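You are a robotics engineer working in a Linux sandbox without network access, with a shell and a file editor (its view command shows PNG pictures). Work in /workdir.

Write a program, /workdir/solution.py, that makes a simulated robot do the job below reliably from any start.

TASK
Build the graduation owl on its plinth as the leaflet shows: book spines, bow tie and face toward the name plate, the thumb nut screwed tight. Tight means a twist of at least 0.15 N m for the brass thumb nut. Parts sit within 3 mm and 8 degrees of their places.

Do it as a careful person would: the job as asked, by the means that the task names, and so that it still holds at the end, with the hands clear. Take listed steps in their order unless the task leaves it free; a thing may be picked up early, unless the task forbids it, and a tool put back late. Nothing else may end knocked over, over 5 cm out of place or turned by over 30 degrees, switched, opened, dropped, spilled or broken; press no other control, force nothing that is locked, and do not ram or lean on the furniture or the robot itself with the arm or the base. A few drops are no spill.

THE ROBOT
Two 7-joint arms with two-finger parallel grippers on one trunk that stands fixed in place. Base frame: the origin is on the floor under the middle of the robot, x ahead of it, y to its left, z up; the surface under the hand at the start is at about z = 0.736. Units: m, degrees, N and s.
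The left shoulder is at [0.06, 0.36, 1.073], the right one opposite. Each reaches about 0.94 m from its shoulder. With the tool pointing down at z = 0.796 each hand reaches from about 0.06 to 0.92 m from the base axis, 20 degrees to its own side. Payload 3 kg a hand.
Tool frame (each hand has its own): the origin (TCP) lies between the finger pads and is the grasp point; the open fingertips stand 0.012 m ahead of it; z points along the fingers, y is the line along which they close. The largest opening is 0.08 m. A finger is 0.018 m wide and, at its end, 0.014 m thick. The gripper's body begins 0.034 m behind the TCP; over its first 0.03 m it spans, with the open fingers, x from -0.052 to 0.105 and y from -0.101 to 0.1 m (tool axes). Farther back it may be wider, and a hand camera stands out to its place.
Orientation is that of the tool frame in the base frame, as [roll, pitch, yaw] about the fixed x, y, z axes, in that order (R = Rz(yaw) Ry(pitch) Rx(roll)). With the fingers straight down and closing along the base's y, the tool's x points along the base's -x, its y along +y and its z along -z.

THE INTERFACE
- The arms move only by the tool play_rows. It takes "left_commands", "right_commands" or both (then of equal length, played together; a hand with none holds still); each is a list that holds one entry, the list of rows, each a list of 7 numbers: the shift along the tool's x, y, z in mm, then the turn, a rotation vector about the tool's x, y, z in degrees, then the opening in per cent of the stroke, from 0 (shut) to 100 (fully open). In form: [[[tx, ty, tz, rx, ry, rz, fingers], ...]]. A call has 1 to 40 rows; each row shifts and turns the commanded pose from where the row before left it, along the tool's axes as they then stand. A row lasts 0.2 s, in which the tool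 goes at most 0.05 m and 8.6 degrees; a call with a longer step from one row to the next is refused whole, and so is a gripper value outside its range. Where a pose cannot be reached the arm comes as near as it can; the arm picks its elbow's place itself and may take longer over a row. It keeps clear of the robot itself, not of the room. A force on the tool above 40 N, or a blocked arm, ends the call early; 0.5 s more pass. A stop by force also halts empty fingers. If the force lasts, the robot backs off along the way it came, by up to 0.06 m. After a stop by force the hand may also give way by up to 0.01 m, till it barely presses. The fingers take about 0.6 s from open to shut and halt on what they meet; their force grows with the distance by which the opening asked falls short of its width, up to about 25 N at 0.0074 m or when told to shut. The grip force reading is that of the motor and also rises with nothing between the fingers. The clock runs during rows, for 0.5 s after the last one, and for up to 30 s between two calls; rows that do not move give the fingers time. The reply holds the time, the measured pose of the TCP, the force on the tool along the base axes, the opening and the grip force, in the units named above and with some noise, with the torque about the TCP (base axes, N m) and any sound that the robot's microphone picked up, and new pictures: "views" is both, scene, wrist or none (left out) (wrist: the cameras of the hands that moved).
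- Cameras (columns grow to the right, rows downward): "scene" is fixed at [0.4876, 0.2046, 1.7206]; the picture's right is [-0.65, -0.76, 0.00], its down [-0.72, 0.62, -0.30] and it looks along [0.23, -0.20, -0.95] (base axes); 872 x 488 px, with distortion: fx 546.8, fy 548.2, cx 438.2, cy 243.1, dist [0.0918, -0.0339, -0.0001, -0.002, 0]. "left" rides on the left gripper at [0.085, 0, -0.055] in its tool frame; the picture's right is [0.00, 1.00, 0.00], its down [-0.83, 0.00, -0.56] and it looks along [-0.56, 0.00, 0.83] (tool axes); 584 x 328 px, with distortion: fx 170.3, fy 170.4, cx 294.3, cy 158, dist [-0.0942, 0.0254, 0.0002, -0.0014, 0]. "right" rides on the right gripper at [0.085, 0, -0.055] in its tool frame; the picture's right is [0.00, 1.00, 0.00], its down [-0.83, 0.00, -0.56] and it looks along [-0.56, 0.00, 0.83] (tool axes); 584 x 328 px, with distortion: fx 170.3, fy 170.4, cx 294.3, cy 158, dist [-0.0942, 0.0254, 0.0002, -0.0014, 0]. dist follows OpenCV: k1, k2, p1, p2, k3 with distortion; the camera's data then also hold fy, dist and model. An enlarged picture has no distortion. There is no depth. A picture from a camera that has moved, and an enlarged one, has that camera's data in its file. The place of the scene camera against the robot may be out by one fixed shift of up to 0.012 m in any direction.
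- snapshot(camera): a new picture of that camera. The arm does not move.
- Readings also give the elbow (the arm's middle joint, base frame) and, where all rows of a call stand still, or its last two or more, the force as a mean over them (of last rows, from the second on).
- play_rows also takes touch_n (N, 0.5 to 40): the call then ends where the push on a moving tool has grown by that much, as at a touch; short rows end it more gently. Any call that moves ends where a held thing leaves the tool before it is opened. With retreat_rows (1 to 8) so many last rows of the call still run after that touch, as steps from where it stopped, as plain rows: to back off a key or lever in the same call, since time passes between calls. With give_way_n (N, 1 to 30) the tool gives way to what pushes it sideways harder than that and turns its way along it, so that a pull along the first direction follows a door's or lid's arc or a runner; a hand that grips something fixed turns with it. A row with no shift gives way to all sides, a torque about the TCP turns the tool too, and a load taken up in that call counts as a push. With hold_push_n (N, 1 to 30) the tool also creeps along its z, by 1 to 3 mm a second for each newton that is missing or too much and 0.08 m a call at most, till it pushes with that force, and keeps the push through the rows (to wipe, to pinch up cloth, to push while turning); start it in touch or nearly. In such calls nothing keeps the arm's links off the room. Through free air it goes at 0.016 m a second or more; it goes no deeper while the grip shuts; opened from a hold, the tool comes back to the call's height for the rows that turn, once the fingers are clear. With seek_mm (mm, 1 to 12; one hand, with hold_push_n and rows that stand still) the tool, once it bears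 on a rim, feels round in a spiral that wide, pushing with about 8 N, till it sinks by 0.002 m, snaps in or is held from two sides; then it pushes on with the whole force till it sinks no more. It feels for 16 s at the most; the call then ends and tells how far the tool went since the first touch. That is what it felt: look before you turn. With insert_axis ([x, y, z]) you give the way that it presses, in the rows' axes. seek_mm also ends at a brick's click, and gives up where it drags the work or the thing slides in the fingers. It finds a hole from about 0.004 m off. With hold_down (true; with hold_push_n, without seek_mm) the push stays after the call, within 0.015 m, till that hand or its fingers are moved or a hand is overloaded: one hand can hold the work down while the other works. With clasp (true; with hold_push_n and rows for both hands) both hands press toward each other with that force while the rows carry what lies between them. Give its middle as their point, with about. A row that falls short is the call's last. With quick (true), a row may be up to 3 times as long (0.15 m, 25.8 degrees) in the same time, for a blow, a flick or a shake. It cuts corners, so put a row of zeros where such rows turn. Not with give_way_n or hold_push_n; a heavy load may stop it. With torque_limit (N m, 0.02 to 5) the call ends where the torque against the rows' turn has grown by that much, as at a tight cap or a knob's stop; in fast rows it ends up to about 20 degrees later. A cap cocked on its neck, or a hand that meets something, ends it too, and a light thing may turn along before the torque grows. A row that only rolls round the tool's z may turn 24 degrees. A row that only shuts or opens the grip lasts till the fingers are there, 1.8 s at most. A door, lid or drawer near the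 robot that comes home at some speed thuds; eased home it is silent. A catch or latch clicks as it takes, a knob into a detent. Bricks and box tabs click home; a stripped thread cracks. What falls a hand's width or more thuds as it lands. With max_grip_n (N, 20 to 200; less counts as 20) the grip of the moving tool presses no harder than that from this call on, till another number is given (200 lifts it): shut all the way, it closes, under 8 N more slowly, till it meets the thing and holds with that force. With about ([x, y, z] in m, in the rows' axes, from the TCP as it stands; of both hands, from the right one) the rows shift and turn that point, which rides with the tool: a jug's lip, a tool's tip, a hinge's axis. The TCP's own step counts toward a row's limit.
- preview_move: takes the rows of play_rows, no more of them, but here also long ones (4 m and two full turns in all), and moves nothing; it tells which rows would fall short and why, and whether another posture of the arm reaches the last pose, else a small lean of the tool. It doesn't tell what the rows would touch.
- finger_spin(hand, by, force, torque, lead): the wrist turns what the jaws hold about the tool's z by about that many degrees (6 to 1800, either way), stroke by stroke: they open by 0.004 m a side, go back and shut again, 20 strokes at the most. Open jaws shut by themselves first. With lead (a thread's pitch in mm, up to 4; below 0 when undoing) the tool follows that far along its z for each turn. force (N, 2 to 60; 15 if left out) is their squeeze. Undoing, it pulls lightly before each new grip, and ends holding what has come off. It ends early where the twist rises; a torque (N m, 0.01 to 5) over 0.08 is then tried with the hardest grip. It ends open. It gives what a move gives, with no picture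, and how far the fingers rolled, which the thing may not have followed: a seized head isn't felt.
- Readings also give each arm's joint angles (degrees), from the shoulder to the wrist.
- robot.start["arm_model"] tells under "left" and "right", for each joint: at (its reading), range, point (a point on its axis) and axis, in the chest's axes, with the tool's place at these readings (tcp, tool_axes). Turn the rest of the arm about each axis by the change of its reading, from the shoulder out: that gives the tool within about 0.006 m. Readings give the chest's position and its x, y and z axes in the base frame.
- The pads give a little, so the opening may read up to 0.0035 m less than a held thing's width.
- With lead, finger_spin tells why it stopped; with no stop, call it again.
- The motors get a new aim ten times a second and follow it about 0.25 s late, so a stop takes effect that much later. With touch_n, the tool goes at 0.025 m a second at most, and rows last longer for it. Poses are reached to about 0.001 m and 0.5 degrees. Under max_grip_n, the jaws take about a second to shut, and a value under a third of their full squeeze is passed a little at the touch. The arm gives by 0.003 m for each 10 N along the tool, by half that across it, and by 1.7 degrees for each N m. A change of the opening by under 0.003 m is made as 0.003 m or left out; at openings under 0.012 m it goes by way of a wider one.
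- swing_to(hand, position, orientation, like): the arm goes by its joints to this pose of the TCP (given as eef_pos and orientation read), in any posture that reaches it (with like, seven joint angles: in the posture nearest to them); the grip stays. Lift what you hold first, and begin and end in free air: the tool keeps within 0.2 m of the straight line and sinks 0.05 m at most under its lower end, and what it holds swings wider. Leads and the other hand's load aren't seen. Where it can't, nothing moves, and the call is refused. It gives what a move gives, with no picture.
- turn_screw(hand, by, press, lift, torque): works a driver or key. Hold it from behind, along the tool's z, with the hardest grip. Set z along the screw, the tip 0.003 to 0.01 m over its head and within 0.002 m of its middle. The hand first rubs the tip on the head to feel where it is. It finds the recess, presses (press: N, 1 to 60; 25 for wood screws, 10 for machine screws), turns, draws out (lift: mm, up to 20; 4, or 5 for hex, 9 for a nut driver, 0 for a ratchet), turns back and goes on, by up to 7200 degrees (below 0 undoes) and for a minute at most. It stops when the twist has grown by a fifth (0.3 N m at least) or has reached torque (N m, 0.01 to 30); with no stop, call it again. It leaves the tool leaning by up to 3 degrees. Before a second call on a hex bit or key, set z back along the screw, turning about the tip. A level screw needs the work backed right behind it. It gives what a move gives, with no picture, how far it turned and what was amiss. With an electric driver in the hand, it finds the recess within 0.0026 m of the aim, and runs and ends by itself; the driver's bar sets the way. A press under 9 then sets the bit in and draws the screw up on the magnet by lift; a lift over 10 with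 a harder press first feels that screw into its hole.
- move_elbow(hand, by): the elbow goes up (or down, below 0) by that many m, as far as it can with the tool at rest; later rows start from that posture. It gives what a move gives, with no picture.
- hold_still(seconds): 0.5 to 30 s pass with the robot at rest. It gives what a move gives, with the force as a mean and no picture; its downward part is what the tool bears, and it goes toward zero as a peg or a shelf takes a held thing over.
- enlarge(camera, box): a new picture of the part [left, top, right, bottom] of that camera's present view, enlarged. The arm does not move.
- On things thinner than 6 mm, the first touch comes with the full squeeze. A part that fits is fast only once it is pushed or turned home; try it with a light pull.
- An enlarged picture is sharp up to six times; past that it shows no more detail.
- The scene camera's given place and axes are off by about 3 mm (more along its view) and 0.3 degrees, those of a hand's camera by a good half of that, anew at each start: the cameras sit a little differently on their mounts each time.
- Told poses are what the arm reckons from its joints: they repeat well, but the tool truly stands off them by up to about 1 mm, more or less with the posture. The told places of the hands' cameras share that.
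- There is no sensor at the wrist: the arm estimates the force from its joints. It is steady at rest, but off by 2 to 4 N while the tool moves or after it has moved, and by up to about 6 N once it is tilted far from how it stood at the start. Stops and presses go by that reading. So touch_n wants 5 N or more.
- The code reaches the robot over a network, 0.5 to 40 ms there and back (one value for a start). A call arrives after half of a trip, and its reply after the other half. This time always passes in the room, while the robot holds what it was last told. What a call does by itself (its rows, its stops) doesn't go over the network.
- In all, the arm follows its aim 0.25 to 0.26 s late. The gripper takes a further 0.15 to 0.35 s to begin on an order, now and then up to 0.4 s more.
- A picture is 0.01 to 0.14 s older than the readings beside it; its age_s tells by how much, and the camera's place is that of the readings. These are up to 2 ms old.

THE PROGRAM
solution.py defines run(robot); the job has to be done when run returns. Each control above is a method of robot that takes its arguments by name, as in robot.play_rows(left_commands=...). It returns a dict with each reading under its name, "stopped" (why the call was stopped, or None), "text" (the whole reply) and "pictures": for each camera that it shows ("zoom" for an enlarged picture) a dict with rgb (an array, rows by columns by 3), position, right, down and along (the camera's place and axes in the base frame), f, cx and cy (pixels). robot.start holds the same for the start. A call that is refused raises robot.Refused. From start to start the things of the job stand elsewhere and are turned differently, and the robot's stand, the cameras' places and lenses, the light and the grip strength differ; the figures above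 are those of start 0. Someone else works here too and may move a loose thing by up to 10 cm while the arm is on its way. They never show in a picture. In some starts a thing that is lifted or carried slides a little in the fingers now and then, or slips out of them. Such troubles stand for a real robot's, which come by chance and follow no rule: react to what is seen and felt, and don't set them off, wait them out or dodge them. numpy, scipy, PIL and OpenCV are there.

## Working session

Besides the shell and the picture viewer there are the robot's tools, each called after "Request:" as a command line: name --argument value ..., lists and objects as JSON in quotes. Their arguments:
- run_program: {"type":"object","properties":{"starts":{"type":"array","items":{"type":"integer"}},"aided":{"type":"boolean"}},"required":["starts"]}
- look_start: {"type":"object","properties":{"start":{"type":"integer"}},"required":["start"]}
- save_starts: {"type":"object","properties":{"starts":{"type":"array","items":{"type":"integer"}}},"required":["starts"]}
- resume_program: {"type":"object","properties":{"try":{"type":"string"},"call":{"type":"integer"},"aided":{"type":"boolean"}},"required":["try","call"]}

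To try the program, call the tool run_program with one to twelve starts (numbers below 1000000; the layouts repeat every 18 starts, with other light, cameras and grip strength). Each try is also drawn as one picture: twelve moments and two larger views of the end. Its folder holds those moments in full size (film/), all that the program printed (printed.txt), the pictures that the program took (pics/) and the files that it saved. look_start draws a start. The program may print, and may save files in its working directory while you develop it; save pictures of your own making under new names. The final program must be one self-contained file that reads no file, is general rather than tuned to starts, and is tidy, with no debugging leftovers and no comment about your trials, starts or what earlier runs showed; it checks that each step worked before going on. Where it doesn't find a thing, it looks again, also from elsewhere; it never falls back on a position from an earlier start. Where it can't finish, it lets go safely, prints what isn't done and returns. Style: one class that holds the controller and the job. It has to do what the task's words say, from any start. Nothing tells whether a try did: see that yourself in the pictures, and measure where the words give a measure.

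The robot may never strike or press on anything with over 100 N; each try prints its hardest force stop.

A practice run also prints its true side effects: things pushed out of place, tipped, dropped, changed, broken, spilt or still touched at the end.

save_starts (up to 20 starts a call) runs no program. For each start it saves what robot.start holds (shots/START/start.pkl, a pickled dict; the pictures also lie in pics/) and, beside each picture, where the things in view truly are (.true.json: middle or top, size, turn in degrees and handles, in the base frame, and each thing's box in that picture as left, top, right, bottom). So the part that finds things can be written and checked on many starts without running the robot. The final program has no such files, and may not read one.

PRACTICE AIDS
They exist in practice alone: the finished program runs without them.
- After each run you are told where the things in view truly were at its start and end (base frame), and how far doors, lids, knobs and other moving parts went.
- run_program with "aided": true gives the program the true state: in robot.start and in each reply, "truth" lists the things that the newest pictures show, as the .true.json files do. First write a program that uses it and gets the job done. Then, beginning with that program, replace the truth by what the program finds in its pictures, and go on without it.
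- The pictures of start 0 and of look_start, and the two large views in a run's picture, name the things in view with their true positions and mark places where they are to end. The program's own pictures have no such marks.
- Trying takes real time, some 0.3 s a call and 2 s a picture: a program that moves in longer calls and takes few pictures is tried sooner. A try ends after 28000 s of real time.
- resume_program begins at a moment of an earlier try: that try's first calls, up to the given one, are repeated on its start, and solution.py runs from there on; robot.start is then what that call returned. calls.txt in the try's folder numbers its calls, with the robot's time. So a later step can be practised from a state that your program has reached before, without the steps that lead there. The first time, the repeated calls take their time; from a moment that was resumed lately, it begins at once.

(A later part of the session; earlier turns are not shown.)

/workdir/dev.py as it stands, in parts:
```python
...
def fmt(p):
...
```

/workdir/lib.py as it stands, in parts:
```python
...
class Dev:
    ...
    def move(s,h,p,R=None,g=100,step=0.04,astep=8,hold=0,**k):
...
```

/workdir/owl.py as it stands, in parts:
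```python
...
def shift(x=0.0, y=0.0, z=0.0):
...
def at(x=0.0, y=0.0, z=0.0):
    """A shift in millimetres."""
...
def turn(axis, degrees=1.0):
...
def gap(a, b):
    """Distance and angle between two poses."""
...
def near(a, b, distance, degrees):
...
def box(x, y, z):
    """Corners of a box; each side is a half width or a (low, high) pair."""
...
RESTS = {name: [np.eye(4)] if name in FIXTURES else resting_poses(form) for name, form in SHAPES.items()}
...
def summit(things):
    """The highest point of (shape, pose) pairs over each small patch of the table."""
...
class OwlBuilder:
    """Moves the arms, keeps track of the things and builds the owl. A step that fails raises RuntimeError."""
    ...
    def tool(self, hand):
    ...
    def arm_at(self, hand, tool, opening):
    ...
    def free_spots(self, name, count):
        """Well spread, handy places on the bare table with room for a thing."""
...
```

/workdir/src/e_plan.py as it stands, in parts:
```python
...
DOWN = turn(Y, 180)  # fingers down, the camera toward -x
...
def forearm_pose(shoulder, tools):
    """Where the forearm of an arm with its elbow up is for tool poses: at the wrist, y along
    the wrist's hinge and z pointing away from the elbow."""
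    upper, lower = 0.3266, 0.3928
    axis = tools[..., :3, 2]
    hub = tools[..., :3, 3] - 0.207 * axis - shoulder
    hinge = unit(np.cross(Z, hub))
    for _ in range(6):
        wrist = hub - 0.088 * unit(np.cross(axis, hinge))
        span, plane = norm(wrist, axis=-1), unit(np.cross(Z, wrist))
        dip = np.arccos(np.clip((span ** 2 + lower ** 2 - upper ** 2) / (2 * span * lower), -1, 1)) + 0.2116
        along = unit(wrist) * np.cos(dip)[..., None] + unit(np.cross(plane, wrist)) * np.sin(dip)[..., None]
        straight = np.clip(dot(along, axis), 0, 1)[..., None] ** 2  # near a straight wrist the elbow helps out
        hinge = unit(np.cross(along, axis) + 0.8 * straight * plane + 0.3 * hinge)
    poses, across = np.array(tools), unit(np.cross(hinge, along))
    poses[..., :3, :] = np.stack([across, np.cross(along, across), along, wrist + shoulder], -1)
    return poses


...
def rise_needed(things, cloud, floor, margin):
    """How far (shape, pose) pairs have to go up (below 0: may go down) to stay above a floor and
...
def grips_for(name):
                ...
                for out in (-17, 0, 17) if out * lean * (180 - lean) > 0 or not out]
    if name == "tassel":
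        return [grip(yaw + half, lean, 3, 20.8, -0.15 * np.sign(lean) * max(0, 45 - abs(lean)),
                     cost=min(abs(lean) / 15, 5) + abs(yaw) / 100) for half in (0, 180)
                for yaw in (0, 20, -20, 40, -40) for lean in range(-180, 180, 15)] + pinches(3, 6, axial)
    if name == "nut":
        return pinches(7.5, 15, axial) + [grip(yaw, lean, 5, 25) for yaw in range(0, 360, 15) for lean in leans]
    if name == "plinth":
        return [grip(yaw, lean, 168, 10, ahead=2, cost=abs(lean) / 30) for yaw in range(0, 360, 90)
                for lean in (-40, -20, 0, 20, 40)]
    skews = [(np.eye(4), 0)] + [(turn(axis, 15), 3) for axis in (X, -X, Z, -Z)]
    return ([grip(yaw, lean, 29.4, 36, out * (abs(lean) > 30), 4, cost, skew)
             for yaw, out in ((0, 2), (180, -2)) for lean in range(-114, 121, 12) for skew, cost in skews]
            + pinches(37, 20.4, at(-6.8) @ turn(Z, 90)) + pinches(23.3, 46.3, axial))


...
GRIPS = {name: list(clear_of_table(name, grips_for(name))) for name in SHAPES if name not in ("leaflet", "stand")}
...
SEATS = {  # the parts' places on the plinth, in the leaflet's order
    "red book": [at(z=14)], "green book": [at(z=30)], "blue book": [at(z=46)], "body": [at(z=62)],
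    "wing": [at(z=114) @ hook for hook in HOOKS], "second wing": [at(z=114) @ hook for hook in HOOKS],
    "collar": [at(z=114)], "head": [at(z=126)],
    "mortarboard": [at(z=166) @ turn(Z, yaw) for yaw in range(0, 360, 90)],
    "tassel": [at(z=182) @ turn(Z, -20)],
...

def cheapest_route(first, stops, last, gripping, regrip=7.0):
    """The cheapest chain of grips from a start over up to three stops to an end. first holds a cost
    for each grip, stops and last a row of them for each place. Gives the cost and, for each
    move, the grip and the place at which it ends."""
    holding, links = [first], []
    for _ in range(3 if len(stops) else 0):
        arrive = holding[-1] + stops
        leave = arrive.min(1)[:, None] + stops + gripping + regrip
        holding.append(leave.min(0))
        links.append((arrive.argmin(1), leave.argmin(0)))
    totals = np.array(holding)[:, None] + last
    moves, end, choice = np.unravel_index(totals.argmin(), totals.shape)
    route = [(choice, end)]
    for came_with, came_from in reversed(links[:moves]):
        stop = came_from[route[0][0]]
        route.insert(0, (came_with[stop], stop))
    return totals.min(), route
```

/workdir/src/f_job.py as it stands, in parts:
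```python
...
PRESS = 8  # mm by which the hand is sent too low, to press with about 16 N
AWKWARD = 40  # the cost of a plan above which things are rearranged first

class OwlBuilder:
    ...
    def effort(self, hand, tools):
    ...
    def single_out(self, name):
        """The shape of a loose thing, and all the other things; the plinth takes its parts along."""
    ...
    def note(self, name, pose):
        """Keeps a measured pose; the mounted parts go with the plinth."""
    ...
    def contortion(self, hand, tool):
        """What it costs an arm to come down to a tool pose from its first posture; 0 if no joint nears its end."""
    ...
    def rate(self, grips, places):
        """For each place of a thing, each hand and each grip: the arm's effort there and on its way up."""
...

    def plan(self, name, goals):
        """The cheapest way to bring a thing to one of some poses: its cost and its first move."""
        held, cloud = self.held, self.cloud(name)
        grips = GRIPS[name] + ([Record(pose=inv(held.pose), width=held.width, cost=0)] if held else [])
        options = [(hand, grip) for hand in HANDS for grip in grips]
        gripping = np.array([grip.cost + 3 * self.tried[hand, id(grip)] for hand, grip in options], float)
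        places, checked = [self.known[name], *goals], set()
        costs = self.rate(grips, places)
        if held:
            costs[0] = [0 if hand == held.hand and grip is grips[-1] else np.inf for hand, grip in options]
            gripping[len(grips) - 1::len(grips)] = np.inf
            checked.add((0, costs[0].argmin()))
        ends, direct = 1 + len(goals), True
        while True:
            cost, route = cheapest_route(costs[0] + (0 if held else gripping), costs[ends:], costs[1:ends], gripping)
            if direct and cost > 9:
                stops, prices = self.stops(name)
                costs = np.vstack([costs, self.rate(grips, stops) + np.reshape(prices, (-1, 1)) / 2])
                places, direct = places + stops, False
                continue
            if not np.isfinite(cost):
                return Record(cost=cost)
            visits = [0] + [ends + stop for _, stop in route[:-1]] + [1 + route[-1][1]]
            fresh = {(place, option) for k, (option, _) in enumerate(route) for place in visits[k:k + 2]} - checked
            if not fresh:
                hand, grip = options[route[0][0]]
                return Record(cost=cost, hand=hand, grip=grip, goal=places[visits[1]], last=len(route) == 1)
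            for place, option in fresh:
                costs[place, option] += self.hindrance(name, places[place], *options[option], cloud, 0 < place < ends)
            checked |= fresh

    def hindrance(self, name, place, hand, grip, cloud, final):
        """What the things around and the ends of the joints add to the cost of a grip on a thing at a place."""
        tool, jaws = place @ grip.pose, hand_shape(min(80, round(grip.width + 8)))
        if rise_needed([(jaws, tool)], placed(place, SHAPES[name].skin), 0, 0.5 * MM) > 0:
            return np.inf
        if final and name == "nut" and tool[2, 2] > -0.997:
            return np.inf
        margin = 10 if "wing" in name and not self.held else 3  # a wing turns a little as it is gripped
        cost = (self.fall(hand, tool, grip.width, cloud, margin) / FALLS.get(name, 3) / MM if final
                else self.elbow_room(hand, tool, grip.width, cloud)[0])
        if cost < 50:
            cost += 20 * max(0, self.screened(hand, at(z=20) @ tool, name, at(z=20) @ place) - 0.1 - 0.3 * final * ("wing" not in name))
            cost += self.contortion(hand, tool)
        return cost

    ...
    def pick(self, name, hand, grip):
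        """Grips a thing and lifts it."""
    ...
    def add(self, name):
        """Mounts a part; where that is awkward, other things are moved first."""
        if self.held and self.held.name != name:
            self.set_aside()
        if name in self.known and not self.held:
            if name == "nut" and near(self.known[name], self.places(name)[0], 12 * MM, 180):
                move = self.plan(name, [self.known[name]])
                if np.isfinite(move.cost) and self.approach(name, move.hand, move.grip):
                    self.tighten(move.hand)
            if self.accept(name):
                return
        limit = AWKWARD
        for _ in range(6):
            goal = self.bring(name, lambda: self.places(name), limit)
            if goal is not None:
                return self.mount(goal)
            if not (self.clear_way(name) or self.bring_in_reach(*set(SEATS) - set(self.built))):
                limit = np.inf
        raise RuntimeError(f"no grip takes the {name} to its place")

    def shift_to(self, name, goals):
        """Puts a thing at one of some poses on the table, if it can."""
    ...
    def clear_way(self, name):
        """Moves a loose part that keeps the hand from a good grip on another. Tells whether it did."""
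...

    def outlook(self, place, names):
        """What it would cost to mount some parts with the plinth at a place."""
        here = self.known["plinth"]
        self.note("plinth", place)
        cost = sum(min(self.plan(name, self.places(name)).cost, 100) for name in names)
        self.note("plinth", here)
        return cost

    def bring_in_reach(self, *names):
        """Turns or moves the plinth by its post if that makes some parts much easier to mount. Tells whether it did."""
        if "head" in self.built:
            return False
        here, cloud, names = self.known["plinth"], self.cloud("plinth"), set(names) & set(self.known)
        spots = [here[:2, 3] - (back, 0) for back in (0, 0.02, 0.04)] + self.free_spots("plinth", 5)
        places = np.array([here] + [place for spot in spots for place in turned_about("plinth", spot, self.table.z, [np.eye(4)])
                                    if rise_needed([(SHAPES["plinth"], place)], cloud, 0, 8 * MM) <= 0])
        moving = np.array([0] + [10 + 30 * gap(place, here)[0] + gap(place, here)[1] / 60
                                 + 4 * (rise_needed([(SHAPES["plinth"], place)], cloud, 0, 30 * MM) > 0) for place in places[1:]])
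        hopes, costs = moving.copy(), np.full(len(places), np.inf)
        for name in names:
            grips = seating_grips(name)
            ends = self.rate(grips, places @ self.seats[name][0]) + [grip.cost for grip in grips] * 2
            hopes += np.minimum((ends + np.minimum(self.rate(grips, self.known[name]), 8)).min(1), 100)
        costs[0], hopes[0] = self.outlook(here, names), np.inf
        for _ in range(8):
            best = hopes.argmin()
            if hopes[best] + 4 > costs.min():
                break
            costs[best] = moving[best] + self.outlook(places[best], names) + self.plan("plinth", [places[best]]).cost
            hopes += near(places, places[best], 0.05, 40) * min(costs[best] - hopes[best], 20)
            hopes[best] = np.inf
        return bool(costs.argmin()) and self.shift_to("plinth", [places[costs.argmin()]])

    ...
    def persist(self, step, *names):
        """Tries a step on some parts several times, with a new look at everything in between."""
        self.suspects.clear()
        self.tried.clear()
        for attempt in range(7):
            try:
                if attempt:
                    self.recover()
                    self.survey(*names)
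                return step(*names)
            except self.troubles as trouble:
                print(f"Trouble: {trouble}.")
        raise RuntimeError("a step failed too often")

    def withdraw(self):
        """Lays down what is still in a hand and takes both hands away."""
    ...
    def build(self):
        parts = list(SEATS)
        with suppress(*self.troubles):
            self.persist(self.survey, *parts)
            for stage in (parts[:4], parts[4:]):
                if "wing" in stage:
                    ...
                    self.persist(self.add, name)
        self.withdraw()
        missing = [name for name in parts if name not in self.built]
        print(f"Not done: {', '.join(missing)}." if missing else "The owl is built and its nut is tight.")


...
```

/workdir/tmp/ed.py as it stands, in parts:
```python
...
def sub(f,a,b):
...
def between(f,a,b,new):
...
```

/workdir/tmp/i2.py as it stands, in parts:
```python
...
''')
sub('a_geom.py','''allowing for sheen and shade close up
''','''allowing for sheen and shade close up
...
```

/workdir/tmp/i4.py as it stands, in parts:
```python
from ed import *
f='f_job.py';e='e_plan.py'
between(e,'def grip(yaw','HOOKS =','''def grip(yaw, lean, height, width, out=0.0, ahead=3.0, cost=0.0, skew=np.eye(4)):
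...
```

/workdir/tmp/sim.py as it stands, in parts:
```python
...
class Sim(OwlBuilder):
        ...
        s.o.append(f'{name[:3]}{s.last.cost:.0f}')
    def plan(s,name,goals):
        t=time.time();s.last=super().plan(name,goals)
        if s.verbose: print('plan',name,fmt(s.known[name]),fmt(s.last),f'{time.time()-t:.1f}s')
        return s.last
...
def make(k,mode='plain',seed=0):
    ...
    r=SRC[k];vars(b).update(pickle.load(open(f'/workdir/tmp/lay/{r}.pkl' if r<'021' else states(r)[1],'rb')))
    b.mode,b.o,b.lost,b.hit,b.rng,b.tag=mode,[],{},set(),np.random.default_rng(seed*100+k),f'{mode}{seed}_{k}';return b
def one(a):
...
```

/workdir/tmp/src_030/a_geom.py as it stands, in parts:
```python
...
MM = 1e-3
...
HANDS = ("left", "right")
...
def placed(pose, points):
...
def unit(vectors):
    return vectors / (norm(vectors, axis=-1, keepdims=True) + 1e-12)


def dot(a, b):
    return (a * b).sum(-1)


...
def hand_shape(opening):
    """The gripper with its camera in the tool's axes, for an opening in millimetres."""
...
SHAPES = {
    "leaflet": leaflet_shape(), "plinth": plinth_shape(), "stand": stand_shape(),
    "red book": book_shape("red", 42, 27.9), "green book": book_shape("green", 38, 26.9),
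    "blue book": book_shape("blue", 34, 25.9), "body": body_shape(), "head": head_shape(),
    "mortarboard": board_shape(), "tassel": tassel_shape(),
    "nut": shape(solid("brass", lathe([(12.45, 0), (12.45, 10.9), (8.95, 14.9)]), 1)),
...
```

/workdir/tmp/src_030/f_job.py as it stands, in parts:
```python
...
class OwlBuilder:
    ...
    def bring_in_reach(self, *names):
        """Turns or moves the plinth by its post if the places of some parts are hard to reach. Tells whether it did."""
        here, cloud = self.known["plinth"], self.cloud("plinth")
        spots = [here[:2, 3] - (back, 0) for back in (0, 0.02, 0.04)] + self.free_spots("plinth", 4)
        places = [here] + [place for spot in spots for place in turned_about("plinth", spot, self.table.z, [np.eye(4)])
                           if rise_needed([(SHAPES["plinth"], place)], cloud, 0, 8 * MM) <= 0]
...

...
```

```bash
cd /workdir/tmp; export OMP_NUM_THREADS=1; cat > j1.py <<'E'
from ed import *
import glob
for f in glob.glob('[a-f]_*.py'):
    s=open(f).read().replace('np.cross(','cross(');open(f,'w').write(s)
sub('a_geom.py','''    return vectors / (norm(vectors, axis=-1, keepdims=True) + 1e-12)


def dot(a, b):
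    return (a * b).sum(-1)
''','''    return vectors / np.sqrt(dot(vectors, vectors) + 1e-24)[..., None]


def dot(a, b):
    return np.einsum("...i,...i", a, b)


def cross(a, b, ahead=np.array([1, 2, 0])):
    return (a * b.take(ahead, -1) - a.take(ahead, -1) * b).take(ahead, -1)
''')
F='f_job.py'
sub(F,'''            cost += self.contortion(hand, tool)
''','''            cost += self.contortion(hand, tool) if self.effort(hand, tool) > 0.7 else 0
''')
between(F,'    def plan(self','    def hindrance','''    def plan(self, name, goals):
        """The cheapest way to bring a thing to one of some poses: its cost and its first move.
        What hinders a grip at a place is worked out only once it lies on the cheapest route."""
        held, cloud = self.held, self.cloud(name)
        grips = GRIPS[name] + ([Record(pose=inv(held.pose), width=held.width, cost=0)] if held else [])
        options = [(hand, grip) for hand in HANDS for grip in grips]
        gripping = np.array([grip.cost + 3 * self.tried[hand, id(grip)] for hand, grip in options], float)
        places, checked = [self.known[name], *goals], set()
        costs = self.rate(grips, places) + UNCHECKED
        if held:
            costs[0] = [0 if hand == held.hand and grip is grips[-1] else np.inf for hand, grip in options]
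            gripping[len(grips) - 1::len(grips)] = np.inf
            checked.add((0, costs[0].argmin()))
        ends, direct = 1 + len(goals), True
        while True:
            cost, route = cheapest_route(costs[0] + (0 if held else gripping), costs[ends:], costs[1:ends], gripping)
            if direct and cost > REGRIP + 3 * UNCHECKED:
                stops, prices = self.stops(name)
                costs = np.vstack([costs, self.rate(grips, stops) + np.reshape(prices, (-1, 1)) / 2 + UNCHECKED])
                places, direct = places + stops, False
                continue
            if not np.isfinite(cost):
                return Record(cost=cost)
            visits = [0] + [ends + stop for _, stop in route[:-1]] + [1 + route[-1][1]]
            fresh = {(place, option) for k, (option, _) in enumerate(route) for place in visits[k:k + 2]} - checked
            if not fresh:
                hand, grip = options[route[0][0]]
                return Record(cost=cost, hand=hand, grip=grip, goal=places[visits[1]], last=len(route) == 1)
            for place, option in fresh:
                hand, grip = options[option]
                fits = held and grip is grips[-1] or slips_over(name, places[place], grip)
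                costs[place, option] += (self.hindrance(name, places[place], hand, grip, cloud, 0 < place < ends)
                                         - UNCHECKED if fits else np.inf)
            checked |= fresh

''')
sub(F,'''        tool, jaws = place @ grip.pose, hand_shape(min(80, round(grip.width + 8)))
        if rise_needed([(jaws, tool)], placed(place, SHAPES[name].skin), 0, 0.5 * MM) > 0:
            return np.inf
''','''        tool = place @ grip.pose
''')
sub(F,'''AWKWARD = 40''','''UNCHECKED = 1.5  # the cost that a grip at a place is taken to have until it has been worked out
AWKWARD = 40''')
sub('e_plan.py','''def cheapest_route(first, stops, last, gripping, regrip=7.0):''','''def slips_over(name, place, grip):
    """Whether the open hand can come down to a grip, and go up from it, without meeting the thing itself."""
    jaws = hand_shape(min(80, round(grip.width + 8)))
    return rise_needed([(jaws, place @ grip.pose)], placed(place, SHAPES[name].skin), 0, 0.5 * MM) <= 0


def cheapest_route(first, stops, last, gripping):''')
sub('e_plan.py','+ gripping + regrip','+ gripping + REGRIP')
sub('e_plan.py','OWL = {','REGRIP = 7  # what it costs to put a thing down and grip it anew\nOWL = {')
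between(F,'    def outlook','    def bring_in_reach','''    def outlook(self, place, names, limit=np.inf):
        """What it would cost, up to a limit, to mount some parts in turn with the plinth at a place."""
        known, cost = dict(self.known), 0
        self.note("plinth", place)
        for name in names:
            cost += min(self.plan(name, self.places(name)).cost, 100) if cost < limit else 0
            self.known[name] = self.places(name)[0]
        self.known = known
        return cost

''')
sub(F,'''        here, cloud, names = self.known["plinth"], self.cloud("plinth"), set(names) & set(self.known)
''','''        here, cloud = self.known["plinth"], self.cloud("plinth")
        names = [name for name in names if name in self.known and name not in self.built]
''')
sub(F,'''            costs[best] = moving[best] + self.outlook(places[best], names) + self.plan("plinth", [places[best]]).cost
''','''            cost = moving[best] + self.plan("plinth", [places[best]]).cost
            costs[best] = cost + self.outlook(places[best], names, costs.min() - cost)
''')
sub(F,'self.bring_in_reach(*set(SEATS) - set(self.built))','self.bring_in_reach(*SEATS)')
build()
E
python j1.py; (timeout 3000 python sim.py plain 0 > sim_plain.txt 2>&1 &) ; sleep 420; cat sim_plain.txt
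```

```text
0 103s pli0_(595.1,27.7,733.7 y15.0 t0.0) red8_ red3 gre2 blu10_ blu3 bod2 win14h win6 sec17 col11 hea5 mor0 tas2 nut7_ nut0
1 70s red9_ red2 gre8_ gre1 blu13_ blu1 bod4 pli1_(722.0,-4.9,736.4 y-90.0 t0.0) win2 sec24_ sec8 col3 hea3 mor0 tas2 nut17_ nut2
2 47s red12 gre4 blu8 bod2 pli0_(625.0,247.5,741.8 y90.0 t0.0) win14h win6 sec8 col1 hea4 mor2 tas2 nut13_ nut0
3 85s red10_ red3 gre1 blu8_ blu1 bod3 pli1_(775.8,75.3,743.4 y-90.0 t0.0) win10h win2 DEAD:second wing(544.2,-75.3,746.3 y-80.1 t67.3) col5 hea1 mor1 tas3 nut5
4 42s red4_ red3 gre10_ gre1 blu4 bod3 pli1_(723.3,39.5,737.6 y-120.0 t0.0) win3 sec11~ sec1 col17 hea7 mor2 tas3 DEAD:nut(850.9,44.4,737.6 y0.2 t0.0)
5 39s red10_ red3 gre10_ gre3 blu9 bod1 pli1_(775.0,242.5,736.4 y90.0 t0.0) win2 sec5 col7 hea6 mor2 tas2 nut0
6 87s red8_ red1 gre9_ gre1 pli1_(775.3,116.0,739.3 y-90.0 t0.0) blu19_ blu2 bod2 win12h win3 sec21_ sec2 col10 hea8 mor0 tas3 nut0
7 49s red12_ red5 gre3 blu8_ blu1 bod4 pli1_(602.5,80.0,739.6 y-135.0 t0.0) win2 sec22_ sec3 col1 hea5 mor0 tas3 nut0
8 48s pli1_(778.1,118.2,743.3 y105.0 t0.0) red2 gre8_ gre1 blu2 bod2 pli0_(660.0,265.0,743.3 y30.0 t0.0) win12h win3 sec13h sec10 col1 hea2 mor7 tas2 nut18_ nut8_ nut1
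9 48s red11_ red4 gre11_ gre7 blu10_ blu3 bod4 pli0_(780.1,178.7,742.5 y75.0 t0.0) win4 sec13 col6 hea1 mor2 tas2 nut0
10 68s red3 gre9_ gre2 blu14_ blu3 bod4 win9~ win0 sec18h sec4 col13_ col0 hea5 mor0 tas11h tas2 nut1
11 81s red10 gre12_ gre4 blu11_ blu3 bod4 win13 sec18h sec10 col7 hea8 mor0 tas2 nut7_ nut0
12 32s red7 gre4 blu10_ blu2 bod3 pli0_(655.0,360.0,740.2 y-105.0 t0.0) win16~ win0 sec1 hea5_ col11 hea5 mor0 tas3 nut0
```

```bash
cd /workdir; grep -h "RAISED" runs/*/log.txt | grep -o "the [a-z ]* has \(slipped\|turned\)" | sort | uniq -c; grep -l "grasp" runs/*/log.txt | wc -l; grep -h "plan plinth" runs/*/log.txt | wc -l; sleep 200; tail -n +14 tmp/sim_plain.txt; cat tmp/t7.py
```

```text
      1 the collar has slipped
      1 the mortarboard has turned
18
14
13 66s red10_ red3 gre16_ gre2 blu9_ blu2 bod2 pli0_(635.0,285.0,738.1 y-75.0 t0.0) win17h win3 sec20h sec2 col1 hea0 mor8_ mor0 tas7 nut16_ nut1
14 51s pli0_(770.0,212.5,752.4 y90.0 t0.0) red6 gre3 blu17_ blu3 bod2 win7 sec12 col7 hea5 mor3 tas3 DEAD:nut(679.4,160.6,748.3 y5.3 t0.6)
15 69s red7 gre3 blu12_ blu2 bod2 pli1_(712.5,26.1,732.8 y-120.0 t0.0) win11h win3 sec13~ sec1 col7 hea6 mor0 tas3 nut10_ nut0
16 44s red2 gre3 blu9_ blu1 bod3 pli1_(737.5,32.5,745.6 y-120.0 t0.0) win13h win4 sec26_ sec4 col2 hea3 mor0 tas4 nut0
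17 48s red11_ red4_ red7 gre9_ gre2 blu8_ blu1 bod4 pli1_(660.0,270.0,747.9 y75.0 t0.0) win5 sec19h sec4 col8_ col1 hea5 mor0 tas3 nut9_ nut0
19 68s red10_ red2 gre8_ gre1 blu13_ blu1 bod4 win1 sec29_ sec8 col3 hea8_ hea1 mor0 tas5 nut19_ nut4
25 43s red12_ red5 gre3 blu8_ blu1 bod4 pli1_(602.5,80.0,745.1 y-135.0 t0.0) win2 sec22_ sec5 col1 hea5 mor2 tas3 nut0
from case import *
from dev import fmt
for run,n in(('019_start6','blue book'),('019_start4','collar'),('019_start10','collar')):
    b=restored(run,-1);G=GRIPS[n];c=b.rate(G,b.known[n])[0];cloud=b.cloud(n)
    print(run,n,fmt(b.known[n]),'leaflet',fmt(b.known.get('leaflet')),len(b.clutter))
    for k in np.argsort(c)[:7]:
        if np.isfinite(c[k]):
            h=HANDS[k//len(G)];g=G[k%len(G)];tool=b.known[n]@g.pose
            hit={m:round(rise_needed(b.arm_at(h,tool,g.width+8),summit([(SHAPES[m],p)]),0,.0015)*1000) for m,p in b.known.items() if m!=n}
            print(' ',h,fmt(g),'%.1f'%c[k],{m:v for m,v in hit.items() if v>0},b.hindrance(n,b.known[n],h,g,cloud,False))
    e=b.rate(G,b.known['plinth']@OWL[n])[0];print('  goal',np.sort(e)[:5])
```

```bash
cd /workdir/tmp; export OMP_NUM_THREADS=1; cat > why.py <<'E'
from sim import *
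for tag in sys.argv[1:]:
    b=make(tag);n=tag.split('_',2)[2];G=GRIPS[n];P=b.known[n];c=b.rate(G,P)[0];cloud=b.cloud(n)
    print(tag,fmt(P),P[2,:3].round(2),'low',round((placed(P,SHAPES[n].corners)[:,2].min()-b.table.z)*1e3,1),'plinth',fmt(b.known['plinth']),'finite',np.isfinite(c).sum(),'spots',np.round(b.free_spots(n,5),2).tolist())
    ok=0
    for i,k in enumerate(np.argsort(c)[:150]):
        if np.isfinite(c[k]):
            h=HANDS[k//len(G)];g=G[k%len(G)];tool=P@g.pose
            hit={m:round(rise_needed(b.arm_at(h,tool,g.width+8),summit([(SHAPES[m],p)]),0,.0015)*1000) for m,p in b.known.items() if m!=n}
            hit['clutter']=round(rise_needed(b.arm_at(h,tool,g.width+8),b.clutter,0,.0015)*1000)
            H=b.hindrance(n,P,h,g,cloud,False);S=slips_over(n,P,g);good=S and np.isfinite(H);ok+=good
            if i<3 or good and ok<4: print(' ',h,fmt(g),'%.1f'%c[k],{m:v for m,v in hit.items() if v>0},round(H,1),S)
    e=b.rate(G,b.places(n)).min(0);print('  ok',ok,'goal',np.sort(e)[:5])
E
python why.py "plain0_3_second wing" plain0_4_nut plain0_14_nut; python -c "
from case import *
for n in RESTS: print(n,[r[2,:3].round(2).tolist() for r in RESTS[n]],len(GRIPS.get(n,[])))"
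```

```text
plain0_3_second wing (544.2,-75.3,746.3 y-80.1 t67.3) [ 0.8 -0.4  0.4] low -1.1 plinth (775.8,75.3,743.4 y-90.0 t0.0) finite 9 spots [[0.66, 0.02], [0.63, 0.23], [0.57, 0.17], [0.57, 0.29], [0.74, 0.31]]
  right grip(z[-0.9  0.2 -0.4] x[ 0.4 -0.1 -0.9] at[ 5.5 -1.5 31. ]) 0.0 {'stand': 26} inf True
  right grip(z[-0.8  0.2 -0.6] x[ 0.6 -0.2 -0.8] at[ 5.1 -1.4 31.8]) 0.0 {'stand': 28} inf True
  right grip(z[-0.9  0.3 -0.2] x[ 0.2 -0.1 -1. ] at[ 5.7 -1.5 30.2]) 0.0 {'stand': 23} inf True
  ok 0 goal [0. 0. 0. 0. 0.]
plain0_4_nut (850.9,44.4,737.6 y0.2 t0.0) [-0.  0.  1.] low 0.0 plinth (723.3,39.5,737.6 y-120.0 t0.0) finite 21 spots [[0.66, 0.18], [0.66, 0.27], [0.61, 0.11], [0.59, 0.0], [0.59, 0.22]]
  left grip(z[ 0.6 -0.1 -0.8] x[ 0.8 -0.2  0.6] at[-1.7  0.4 17.8]) 0.7 {'plinth': 60, 'green book': 1, 'blue book': 14, 'body': 22, 'head': 72, 'mortarboard': 134, 'tassel': 70, 'collar': 15, 'wing': 35} inf True
  left grip(z[ 0.5 -0.1 -0.8] x[-0.8  0.2 -0.5] at[-1.5  0.4 17.7]) 0.8 {'plinth': 44, 'red book': 21, 'green book': 37, 'blue book': 53, 'body': 103, 'head': 151, 'mortarboard': 173, 'tassel': 55, 'collar': 5, 'wing': 108} inf True
  left grip(z[ 0.5 -0.3 -0.8] x[-0.7  0.4 -0.5] at[-1.4  0.8 17.7]) 0.8 {'plinth': 5, 'body': 20, 'head': 70, 'mortarboard': 96, 'tassel': 68, 'collar': 11, 'wing': 8} inf True
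  ok 0 goal [0. 0. 0. 0. 0.]
plain0_14_nut (679.4,160.6,748.3 y5.3 t0.6) [-0.  0.  1.] low -4.2 plinth (770.0,212.5,752.4 y90.0 t0.0) finite 0 spots [[0.64, 0.16], [0.64, 0.24], [0.66, 0.33], [0.6, 0.02], [0.74, 0.36]]
  ok 0 goal [0. 0. 0. 0. 0.]
leaflet [[0.0, 0.0, 1.0]] 0
plinth [[0.0, 0.0, 1.0]] 20
stand [[0.0, 0.0, 1.0]] 0
red book [[0.0, 0.0, 1.0], [-0.0, 0.0, -1.0], [-0.0, 1.0, 0.0], [-0.0, -1.0, 0.0], [-1.0, 0.0, 0.0], [1.0, 0.0, 0.0]] 124
green book [[0.0, 0.0, 1.0], [-0.0, 0.0, -1.0], [-0.0, 1.0, 0.0], [-0.0, -1.0, 0.0], [-1.0, 0.0, 0.0], [1.0, 0.0, 0.0]] 248
blue book [[0.0, 0.0, 1.0], [-0.0, 0.0, -1.0], [-0.0, 1.0, 0.0], [-0.0, -1.0, 0.0], [-1.0, 0.0, 0.0], [1.0, 0.0, 0.0]] 248
body [[0.0, 0.0, 1.0], [-0.03, 1.0, -0.01], [0.88, 0.47, 0.07], [-0.88, 0.47, 0.07], [0.56, 0.82, -0.08], [-0.56, 0.82, -0.08], [-0.99, -0.1, 0.07], [0.99, -0.1, 0.07], [-0.77, -0.63, 0.07], [0.77, -0.63, 0.07], [-0.29, -0.95, 0.07], [0.29, -0.95, 0.07], [-0.0, 0.0, -1.0]] 432
head [[0.0, 0.0, 1.0], [-0.0, 0.0, -1.0], [0.33, 0.61, 0.72], [-0.33, 0.61, 0.72], [0.96, 0.29, 0.01], [-0.96, 0.29, 0.01], [0.67, 0.2, 0.72], [-0.67, 0.2, 0.72], [-0.0, 0.7, -0.72], [-0.69, 0.57, 0.44], [0.69, 0.57, 0.44], [0.96, -0.29, 0.01], [-0.96, -0.29, 0.01], [-0.63, 0.43, -0.64], [0.63, 0.43, -0.64], [0.5, 0.87, -0.02], [-0.5, 0.87, -0.02], [0.76, -0.08, -0.64], [-0.76, -0.08, -0.64], [-0.63, -0.77, 0.01], [0.63, -0.77, 0.01], [0.1, -1.0, 0.01], [-0.28, -0.92, 0.26], [-0.49, -0.59, -0.64], [0.49, -0.59, -0.64], [-0.0, 0.96, -0.26]] 256
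mortarboard [[0.0, 0.0, 1.0], [-0.0, 0.0, -1.0]] 168
tassel [[0.0, 0.0, 1.0], [-0.1, -0.99, 0.0], [-0.1, 0.99, 0.0], [-0.01, -0.0, -1.0], [-0.12, 0.57, -0.82], [-0.12, -0.57, -0.82], [0.45, 0.06, 0.89], [0.4, -0.4, 0.83]] 308
nut [[0.0, 0.0, 1.0], [-0.0, 0.0, -1.0], [-0.38, -0.92, 0.0], [-0.92, 0.38, 0.0], [0.61, -0.79, 0.0], [0.38, 0.92, -0.0], [0.92, 0.38, 0.0], [-0.38, 0.92, -0.0], [0.13, -0.99, -0.0], [-0.92, -0.38, 0.0], [0.99, -0.13, 0.0]] 626
collar [[0.0, 0.0, 1.0], [-0.0, 0.0, -1.0], [1.0, -0.02, 0.0], [-1.0, -0.02, 0.0], [0.29, -0.96, 0.0], [-0.29, -0.96, 0.0], [-0.0, 1.0, 0.0]] 358
wing [[0.0, 0.0, 1.0], [-1.0, 0.0, 0.0], [0.91, 0.0, 0.42], [0.68, -0.7, 0.22], [0.68, 0.7, 0.22], [-0.0, -0.95, 0.3], [-0.0, 0.95, 0.3], [-0.0, 0.96, -0.28], [-0.0, -0.96, -0.28], [-0.0, 0.0, -1.0], [0.21, 0.52, -0.83], [0.21, -0.52, -0.83]] 284
second wing [[0.0, 0.0, 1.0], [-1.0, 0.0, 0.0], [0.91, 0.0, 0.42], [0.68, -0.7, 0.22], [0.68, 0.7, 0.22], [-0.0, -0.95, 0.3], [-0.0, 0.95, 0.3], [-0.0, 0.96, -0.28], [-0.0, -0.96, -0.28], [-0.0, 0.0, -1.0], [0.21, 0.52, -0.83], [0.21, -0.52, -0.83]] 284
```

```bash
cd /workdir/tmp; export OMP_NUM_THREADS=1; cat > j2.py <<'E'
from ed import *
F='f_job.py';P='e_plan.py'
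sub(P,'''        return [grip(yaw, lean, 168, 10, ahead=2, cost=abs(lean) / 30) for yaw in range(0, 360, 90)
                for lean in (-40, -20, 0, 20, 40)]
''','''        return [grip(yaw, lean, height, width, 0, 2, cost + abs(lean) / 30) for yaw in range(0, 360, 90)
                for lean in (-40, -20, 0, 20, 40) for height, width, cost in ((168, 10, 0), (178, 10, 15), (194, 5, 30))]
''')
between(P,'def slips_over','def cheapest_route','''def makeshift_grips(name, pose, table):
    """Grips straight across a part as it lies, down to the table, for when no proper grip is free."""
    skin = placed(pose, SHAPES[name].skin)
    for yaw in range(0, 360, 15):
        frame = shift(*skin.mean(0)[:2], table) @ turn(Z, yaw)
        x, y, _ = placed(inv(frame), skin).T / MM
        low, high = np.percentile(y[abs(x) < 9.5], (0, 100))
        for lean in (-30, 0, 25, 45) * bool(high - low < 70):
            height = 1.5 - placed(DOWN @ turn(Y, lean), box(9.5, 0, 12))[:, 2].min()
            yield grip(0, lean, height, high - low, 0, 0, (high - low) / 5, at(z=-height) @ inv(pose) @ frame
                       @ at(0, (low + high) / 2, height))


def slips_over(form, place, grip):
    """Whether the open hand can come down to a grip, and go up from it, without meeting the thing itself."""
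    jaws = hand_shape(min(80, round(grip.width + 8)))
    return rise_needed([(jaws, place @ grip.pose)], placed(place, form.skin), 0, 0.5 * MM) <= 0


''')
sub(P,'''            yield grip(0, lean, height, high - low, 0, 0, (high - low) / 5, at(z=-height) @ inv(pose) @ frame
                       @ at(0, (low + high) / 2, height))
''','''            middle = inv(pose) @ frame @ at(0, (low + high) / 2, height)
            yield grip(0, lean, 0, high - low, 0, 0, (high - low) / 5, middle)
''')
sub(F,'slips_over(name, places','slips_over(self.single_out(name)[0], places')
sub(F,'def plan(self, name, goals):','def plan(self, name, goals, grips=None):')
sub(F,'grips = GRIPS[name] + (','grips = list(grips or GRIPS[name]) + (')
sub(F,'''        if "head" in self.built:
            return False
''','''        if "tassel" in self.built:
            return False
''')
sub(F,'''            if not (self.clear_way(name) or self.bring_in_reach(*SEATS)):
                limit = np.inf
''','''            if np.isinf(limit):
                self.fish_out(name)
            elif not (self.clear_way(name) or self.bring_in_reach(*SEATS)):
                limit = np.inf
''')
sub(F,'''    def outlook(self''','''    def fish_out(self, name):
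        """Picks up a part anyhow, to get it away from where no proper grip is free."""
        move = self.plan(name, [self.known[name]], makeshift_grips(name, self.known[name], self.table.z))
        if np.isinf(move.cost):
            raise RuntimeError(f"no grip is free on the {name}")
        self.pick(name, move.hand, move.grip)

    def outlook(self''')
between(F,'            for stage in (parts','        self.withdraw()\n','''            for number, name in enumerate(parts):
                if name == "wing":
                    self.persist(self.pair_wings, "wing", "second wing")
                if name in LOOK_AHEAD:
                    self.persist(self.bring_in_reach, *parts[number:number + LOOK_AHEAD[name]])
                self.persist(self.add, name)
''')
sub(F,'UNCHECKED = 1.5','LOOK_AHEAD = {"red book": 4, "wing": 7, "head": 4}  # for how many parts the plinth is placed before a step\nUNCHECKED = 1.5')
sub(F,'for attempt in range(7):','for attempt in range(10):')
build()
E
python j2.py; sed -i 's/def plan(s,name,goals):/def plan(s,name,*a):/; s/super().plan(name,goals)/super().plan(name,*a)/' sim.py
python - <<'E'
s=open('/workdir/tmp/sim.py').read()
s=s.replace("    b.mode,b.o,","    dz=b.known['red book'][2,3]-b.table.z;b.table.z+=dz\n    for n,p in b.known.items():\n        lo=placed(p,SHAPES[n].corners)[:,2].min()-b.table.z\n        if abs(lo)<.006: b.known[n]=shift(z=-lo)@p\n    b.mode,b.o,")
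open('/workdir/tmp/sim.py','w').write(s)
E
timeout 550 python sim.py plain 0 3 4 14 30
```

```text
3 42s red10_ red3 gre1 blu8_ blu1 bod3 pli1_(775.8,75.3,743.5 y-90.0 t0.0) win10h win2 sec10ASIDE sec19 col5 hea1 mor1 tas3 nut5
4 42s red4_ red3 gre10_ gre1 blu4 bod3 pli1_(723.3,39.5,737.6 y-120.0 t0.0) win3 sec11~ sec1 col17 hea7 mor2 tas3 DEAD:nut(850.9,44.4,737.6 y0.2 t0.0)
14 47s pli0_(790.0,290.0,752.5 y75.0 t0.0) red7_ red2_ red3 gre4 blu14_ blu0 bod3 win6 sec13h sec5 col9 hea5 mor0 tas3 nut2
30 38s red4 gre3 blu10_ blu2 bod3 pli0_(678.5,294.2,744.5 y-90.0 t0.0) win10 sec2 DEAD:collar(903.2,143.1,744.5 y-128.6 t0.0) hea17_ hea4 mor0 tas3 nut0
```

```bash
cd /workdir/tmp; export OMP_NUM_THREADS=1; cat > t17.py <<'E'
from sim import *
b=make('plain0_4_nut')
for n in list(b.built)+['plinth']: b.known.pop(n)
b.built={}
print(fmt(b.plan('nut',b.stops('nut')[0])))
pickle.dump(dict({k:v for k,v in vars(b).items() if k not in('robot','troubles')},known=dict(b.known,plinth=shift(.66,.3,b.table.z))),open('/workdir/tmp/dead/x_4_nut.pkl','wb'))
E
python t17.py; python why.py x_4_nut plain0_30_collar
```

```text
cost=10.31 hand=left grip=grip(z[ 0.5 -0.3 -0.8] x[-0.7  0.4 -0.5] at[-1.4  0.8 17.7]) goal=(737.5,-12.5,737.6 y0.0 t0.0) last=False
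x_4_nut (850.9,44.4,737.6 y0.2 t0.0) [-0.  0.  1.] low 0.0 plinth (660.0,300.0,737.6 y0.0 t0.0) finite 21 spots [[0.66, 0.02], [0.66, 0.1], [0.62, 0.17], [0.74, -0.01], [0.74, 0.1]]Traceback (most recent call last):
  File "/workdir/tmp/why.py", line 11, in <module>
    H=b.hindrance(n,P,h,g,cloud,False);S=slips_over(n,P,g);good=S and np.isfinite(H);ok+=good
                                         ~~~~~~~~~~^^^^^^^
  File "/workdir/owl.py", line 968, in slips_over
    return rise_needed([(jaws, place @ grip.pose)], placed(place, form.skin), 0, 0.5 * MM) <= 0
                                                                  ^^^^^^^^^
AttributeError: 'str' object has no attribute 'skin'
```

```bash
cd /workdir/tmp; export OMP_NUM_THREADS=1; sed -i 's/slips_over(n,/slips_over(SHAPES[n],/' why.py; python why.py x_4_nut plain0_30_collar; cat > t17.py <<'E'
from sim import *
b=make(int(sys.argv[1]))
print({n:fmt(p) for n,p in b.known.items()})
def outlook(s,place,names,limit=np.inf):
    c=OwlBuilder.outlook(s,place,names,limit);print(fmt(place),len(names),round(c,1),round(limit,1));return c
Sim.outlook=outlook
b.build()
E
python t17.py 4
```

```text
x_4_nut (850.9,44.4,737.6 y0.2 t0.0) [-0.  0.  1.] low 0.0 plinth (660.0,300.0,737.6 y0.0 t0.0) finite 21 spots [[0.66, 0.02], [0.66, 0.1], [0.62, 0.17], [0.74, -0.01], [0.74, 0.1]]
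  left grip(z[ 0.6 -0.1 -0.8] x[ 0.8 -0.2  0.6] at[-1.7  0.4 17.8]) 0.7 {} 0 True
  left grip(z[ 0.5 -0.1 -0.8] x[-0.8  0.2 -0.5] at[-1.5  0.4 17.7]) 0.8 {} 0 True
  left grip(z[ 0.5 -0.3 -0.8] x[-0.7  0.4 -0.5] at[-1.4  0.8 17.7]) 0.8 {} 0 True
  ok 20 goal [0. 0. 0. 0. 0.]
plain0_30_collar (903.2,143.1,744.5 y-128.6 t0.0) [0. 0. 1.] low 0.0 plinth (678.5,294.2,744.5 y-90.0 t0.0) finite 8 spots [[0.82, 0.01], [0.62, 0.17], [0.62, 0.05], [0.76, 0.06], [0.88, 0.06]]
  left grip(z[-0.3  0.6 -0.7] x[-0.3  0.6  0.7] at[ 1.  -1.8 17.7]) 1.5 {'plinth': 108, 'body': 41, 'wing': 44, 'second wing': 25, 'head': 12} inf True
  left grip(z[-0.3  0.5 -0.8] x[-0.4  0.7  0.6] at[ 0.8 -1.5 17.7]) 2.6 {'plinth': 73, 'body': 6, 'wing': 8, 'head': 7} inf True
  left grip(z[-0.4  0.7 -0.6] x[-0.3  0.6  0.8] at[ 1.1 -2.  17.4]) 2.8 {'plinth': 139, 'stand': 15, 'green book': 8, 'blue book': 23, 'body': 68, 'wing': 72, 'second wing': 56, 'head': 16, 'tassel': 21} inf True
  ok 0 goal [0. 0. 0. 0. 0.]
{'leaflet': '(915.7,78.4,737.8 y-85.2 t1.4)', 'plinth': '(763.3,39.5,737.6 y-80.4 t0.0)', 'stand': '(663.4,-120.1,737.6 y-106.0 t0.0)', 'red book': '(603.9,213.9,737.7 y-106.4 t0.0)', 'green book': '(699.0,326.1,737.7 y124.2 t0.0)', 'blue book': '(721.6,201.9,737.7 y-74.5 t0.0)', 'body': '(817.2,236.2,737.7 y-148.5 t0.0)', 'head': '(815.7,152.3,737.7 y-1.0 t0.0)', 'mortarboard': '(805.8,-172.7,737.7 y48.1 t0.0)', 'tassel': '(703.4,-110.6,784.1 y-106.1 t0.4)', 'nut': '(850.9,44.4,737.6 y0.2 t0.0)', 'collar': '(861.5,-67.9,737.7 y-166.2 t0.0)', 'wing': '(571.7,28.3,737.4 y83.7 t0.0)', 'second wing': '(656.3,111.8,737.4 y167.5 t0.0)'}
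(763.3,39.5,737.6 y-80.4 t0.0) 4 18.9 inf
(763.3,39.5,737.6 y-80.4 t0.0) 7 232.2 inf
(685.0,7.5,737.6 y-60.0 t0.0) 7 239.8 214.7
(723.3,39.5,737.6 y-120.0 t0.0) 7 142.9 219.7
(723.3,39.5,737.6 y45.0 t0.0) 7 182.1 141.4
(685.0,7.5,737.6 y135.0 t0.0) 7 136.7 135.8
(743.3,39.5,737.6 y120.0 t0.0) 7 142.5 141.1
(685.0,7.5,737.6 y90.0 t0.0) 7 145.5 135.2
(743.3,39.5,737.6 y-75.0 t0.0) 7 230.8 140.1
(630.0,-235.0,737.6 y-30.0 t0.0) 7 131.4 130.7
(723.3,39.5,737.6 y-120.0 t0.0) 4 112.4 inf
(703.3,39.5,737.6 y-45.0 t0.0) 4 105.6 100.5
(703.3,39.5,737.6 y165.0 t0.0) 4 106.1 100.5
(703.3,39.5,737.6 y-150.0 t0.0) 4 111.1 101.3
(703.3,39.5,737.6 y120.0 t0.0) 4 105.1 99.8
(703.3,39.5,737.6 y0.0 t0.0) 4 106.1 99.8
(737.5,-12.5,737.6 y-30.0 t0.0) 4 105.8 98.5
(660.0,97.5,737.6 y-165.0 t0.0) 4 106.1 99.0
(703.3,39.5,737.6 y-105.0 t0.0) 4 111.3 101.5
The owl is built and its nut is tight.
```

```bash
cd /workdir/tmp; export OMP_NUM_THREADS=1; cat > j3.py <<'E'
from ed import *
F='f_job.py';P='e_plan.py'
between(F,'        costs[0], hopes[0] = self.outlook','        return bool(costs.argmin())','''        best, doubts = 0, np.zeros(len(places))
        for _ in range(11):
            cost = moving[best] + self.plan("plinth", [places[best]]).cost if best else 0
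            costs[best] = cost + self.outlook(places[best], names, costs.min() - cost)
            doubts += min(costs[best] - hopes[best], 100) * (0.2 * near(places, places[best], 0.09, 360)
                                                             + 0.8 * near(places, places[best], 0.05, 40))
            untried = np.flatnonzero(np.isinf(costs) & (hopes + 6 < costs.min()))
            if not len(untried):
                break
            best = untried[np.argmin((hopes + doubts)[untried])]
''')
sub(F,'self.free_spots("plinth", 5)','self.free_spots("plinth", 8)')
build()
E
python j3.py; timeout 550 python sim.py plain 0 4 30 1 2
```

```text
4 52s red4_ red3 gre10_ gre1 blu4 bod3 pli1_(655.0,220.0,737.6 y-75.0 t0.0) win4 sec14h sec1 col10 hea1 mor3 tas10h tas2 nut15_ nut2
30 50s red4 gre3 blu10_ blu2 bod3 pli0_(678.5,294.2,744.5 y-90.0 t0.0) win10 sec2 DEAD:collar(903.2,143.1,744.5 y-128.6 t0.0) hea17_ hea4 mor0 tas3 nut0
1 75s red9_ red2 gre8_ gre1 blu13_ blu1 bod4 pli1_(690.0,12.5,736.5 y-90.0 t0.0) win2 sec24_ sec4 col5 hea5 mor0 tas2 nut12_ nut0
2 54s red12 gre4 blu8 bod2 pli0_(625.0,247.5,741.8 y90.0 t0.0) win14h win6 sec8 col1 hea4 mor2 tas2 nut13_ nut0
```

```bash
cd /workdir/tmp; export OMP_NUM_THREADS=1; cat > t18.py <<'E'
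from sim import *
b=make('plain0_30_collar');n='collar'
print({n:fmt(p) for n,p in b.known.items() if n not in b.built})
G=list(makeshift_grips(n,b.known[n],b.table.z));P=b.known[n]
print(fmt(b.plan(n,[P],G)))
for m in list(b.built)+['plinth']: b.known.pop(m)
b.built={}
print(fmt(b.plan(n,b.stops(n)[0])));print(fmt(b.plan(n,[P],G)))
for G in (G,GRIPS[n]):
  c=b.rate(G,P)[0];cloud=b.cloud(n)
  for k in np.argsort(c)[:8]:
    if np.isfinite(c[k]):
        h=HANDS[k//len(G)];g=G[k%len(G)];tool=P@g.pose
        hit={m:round(rise_needed(b.arm_at(h,tool,g.width+8),summit([(SHAPES[m],p)]),0,.0015)*1000) for m,p in b.known.items() if m!=n}
        print(h,tool[:3,2],tool[:3,0],round(g.width),'%.1f'%c[k],{m:v for m,v in hit.items() if v>0},b.hindrance(n,P,h,g,cloud,False))
  print()
E
python t18.py
```

```text
{'leaflet': '(939.8,262.9,744.5 y-83.4 t0.0)', 'plinth': '(678.5,294.2,744.5 y-90.0 t0.0)', 'stand': '(759.9,167.2,744.5 y-81.1 t0.0)', 'collar': '(903.2,143.1,744.5 y-128.6 t0.0)', 'head': '(879.9,240.5,744.5 y8.6 t0.0)', 'mortarboard': '(686.9,3.5,744.5 y43.5 t0.0)', 'tassel': '(791.6,192.3,790.1 y-80.7 t0.4)', 'nut': '(668.3,97.2,744.5 y-0.6 t0.0)'}
cost=inf
cost=inf
cost=inf
left [ 0.7 -0.  -0.7] [ 0.7 -0.   0.7] 41 1.6 {'head': 14} inf
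left [ 0.7  0.2 -0.7] [0.7 0.2 0.7] 44 1.7 {'tassel': 13} inf
left [ 0.7 -0.2 -0.7] [ 0.7 -0.2  0.7] 27 2.0 {'head': 14} inf
left [ 0.5 -0.1 -0.9] [-0.8  0.2 -0.5] 27 5.0 {'stand': 34, 'head': 5, 'tassel': 40} inf
left [ 0.5  0.  -0.9] [-0.9 -0.  -0.5] 41 5.6 {'head': 5, 'tassel': 35} inf
left [ 0.4 -0.3 -0.9] [-0.7  0.4 -0.5] 27 6.7 {'stand': 34, 'tassel': 40} inf
left [ 0.6  0.4 -0.7] [0.6 0.4 0.7] 44 7.4 {'stand': 2, 'tassel': 8} inf

left [ 0.7 -0.1 -0.7] [ 0.7 -0.1  0.7] 27 1.5 {'head': 12} inf
left [ 0.6 -0.1 -0.8] [ 0.8 -0.2  0.6] 27 2.6 {'head': 7} inf
left [ 0.8 -0.1 -0.6] [ 0.6 -0.1  0.8] 27 2.8 {'stand': 15, 'head': 16, 'tassel': 21} inf
left [ 0.5 -0.1 -0.8] [-0.8  0.2 -0.5] 27 4.1 {'head': 5, 'tassel': 42} inf
left [ 0.6 -0.3 -0.7] [ 0.7 -0.3  0.7] 27 4.3 {'head': 9} inf
left [ 0.5 -0.2 -0.8] [-0.8  0.4 -0.5] 27 4.6 {'stand': 36, 'tassel': 42} inf
left [ 0.5 -0.2 -0.8] [ 0.7 -0.3  0.6] 27 4.7 {'head': 1} inf
left [ 0.7 -0.3 -0.6] [ 0.6 -0.3  0.8] 27 7.5 {'stand': 11, 'head': 15} inf
```

```bash
cd /workdir/tmp; export OMP_NUM_THREADS=1; cat > j4.py <<'E'
from ed import *
F='f_job.py';P='e_plan.py'
between(F,'    def clear_way','    def fish_out','''    def loose(self, but):
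        return [name for name in SEATS if name in self.known and name not in (but, *self.built)]

    def plan_unhindered(self, name):
        """The plan for mounting a part if the other loose parts were not there."""
        others = {part: self.known.pop(part) for part in self.loose(name)}
        move = self.plan(name, self.places(name))
        self.known.update(others)
        return move

    def clear_way(self, name):
        """Moves a loose part that keeps the hand from a good grip on another. Tells whether it did."""
        move = self.plan_unhindered(name)
        for part in self.loose(name) if move.cost < AWKWARD else ():
            arm = [piece for pose in (self.known[name], move.goal)
                   for piece in self.arm_at(move.hand, pose @ move.grip.pose, move.grip.width + 14)]
            if rise_needed(arm, placed(self.known[part], SHAPES[part].skin), 0, 7 * MM) > 0:
                if self.shift_to(part, [place for place in self.stops(part)[0] if gap(place, self.known[name])[0] > 0.15]):
                    return True
        return False

''')
between(F,'        known, cost = dict(self.known), 0','    def bring_in_reach','''        known, built, total = dict(self.known), dict(self.built), 0
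        for name in names:
            if total < limit:
                self.note("plinth", place)
                cost = self.plan(name, self.places(name)).cost
                total += cost if cost < AWKWARD else min(cost, AWKWARD + self.plan_unhindered(name).cost, 3 * AWKWARD)
                self.built[name] = self.seats[name][0]
        self.known, self.built = known, built
        return total

''')
build()
E
python j4.py; timeout 550 python sim.py plain 0 30 12; (timeout 3000 sh -c "python sim.py move 1 > sim_move.txt 2>&1; python sim.py drop 2 > sim_drop.txt 2>&1" &) 
```

```text
30 46s red4 gre3 blu10_ blu2 bod3 pli0_(652.5,360.0,744.5 y90.0 t0.0) win15~ win0 sec2 hea8_ col7 hea5 mor0 tas3 nut0
12 45s red7 gre4 blu10_ blu2 bod3 pli0_(655.0,360.0,740.3 y90.0 t0.0) win16~ win0 sec2 hea5_ col7 hea5 mor0 tas3 nut0
```

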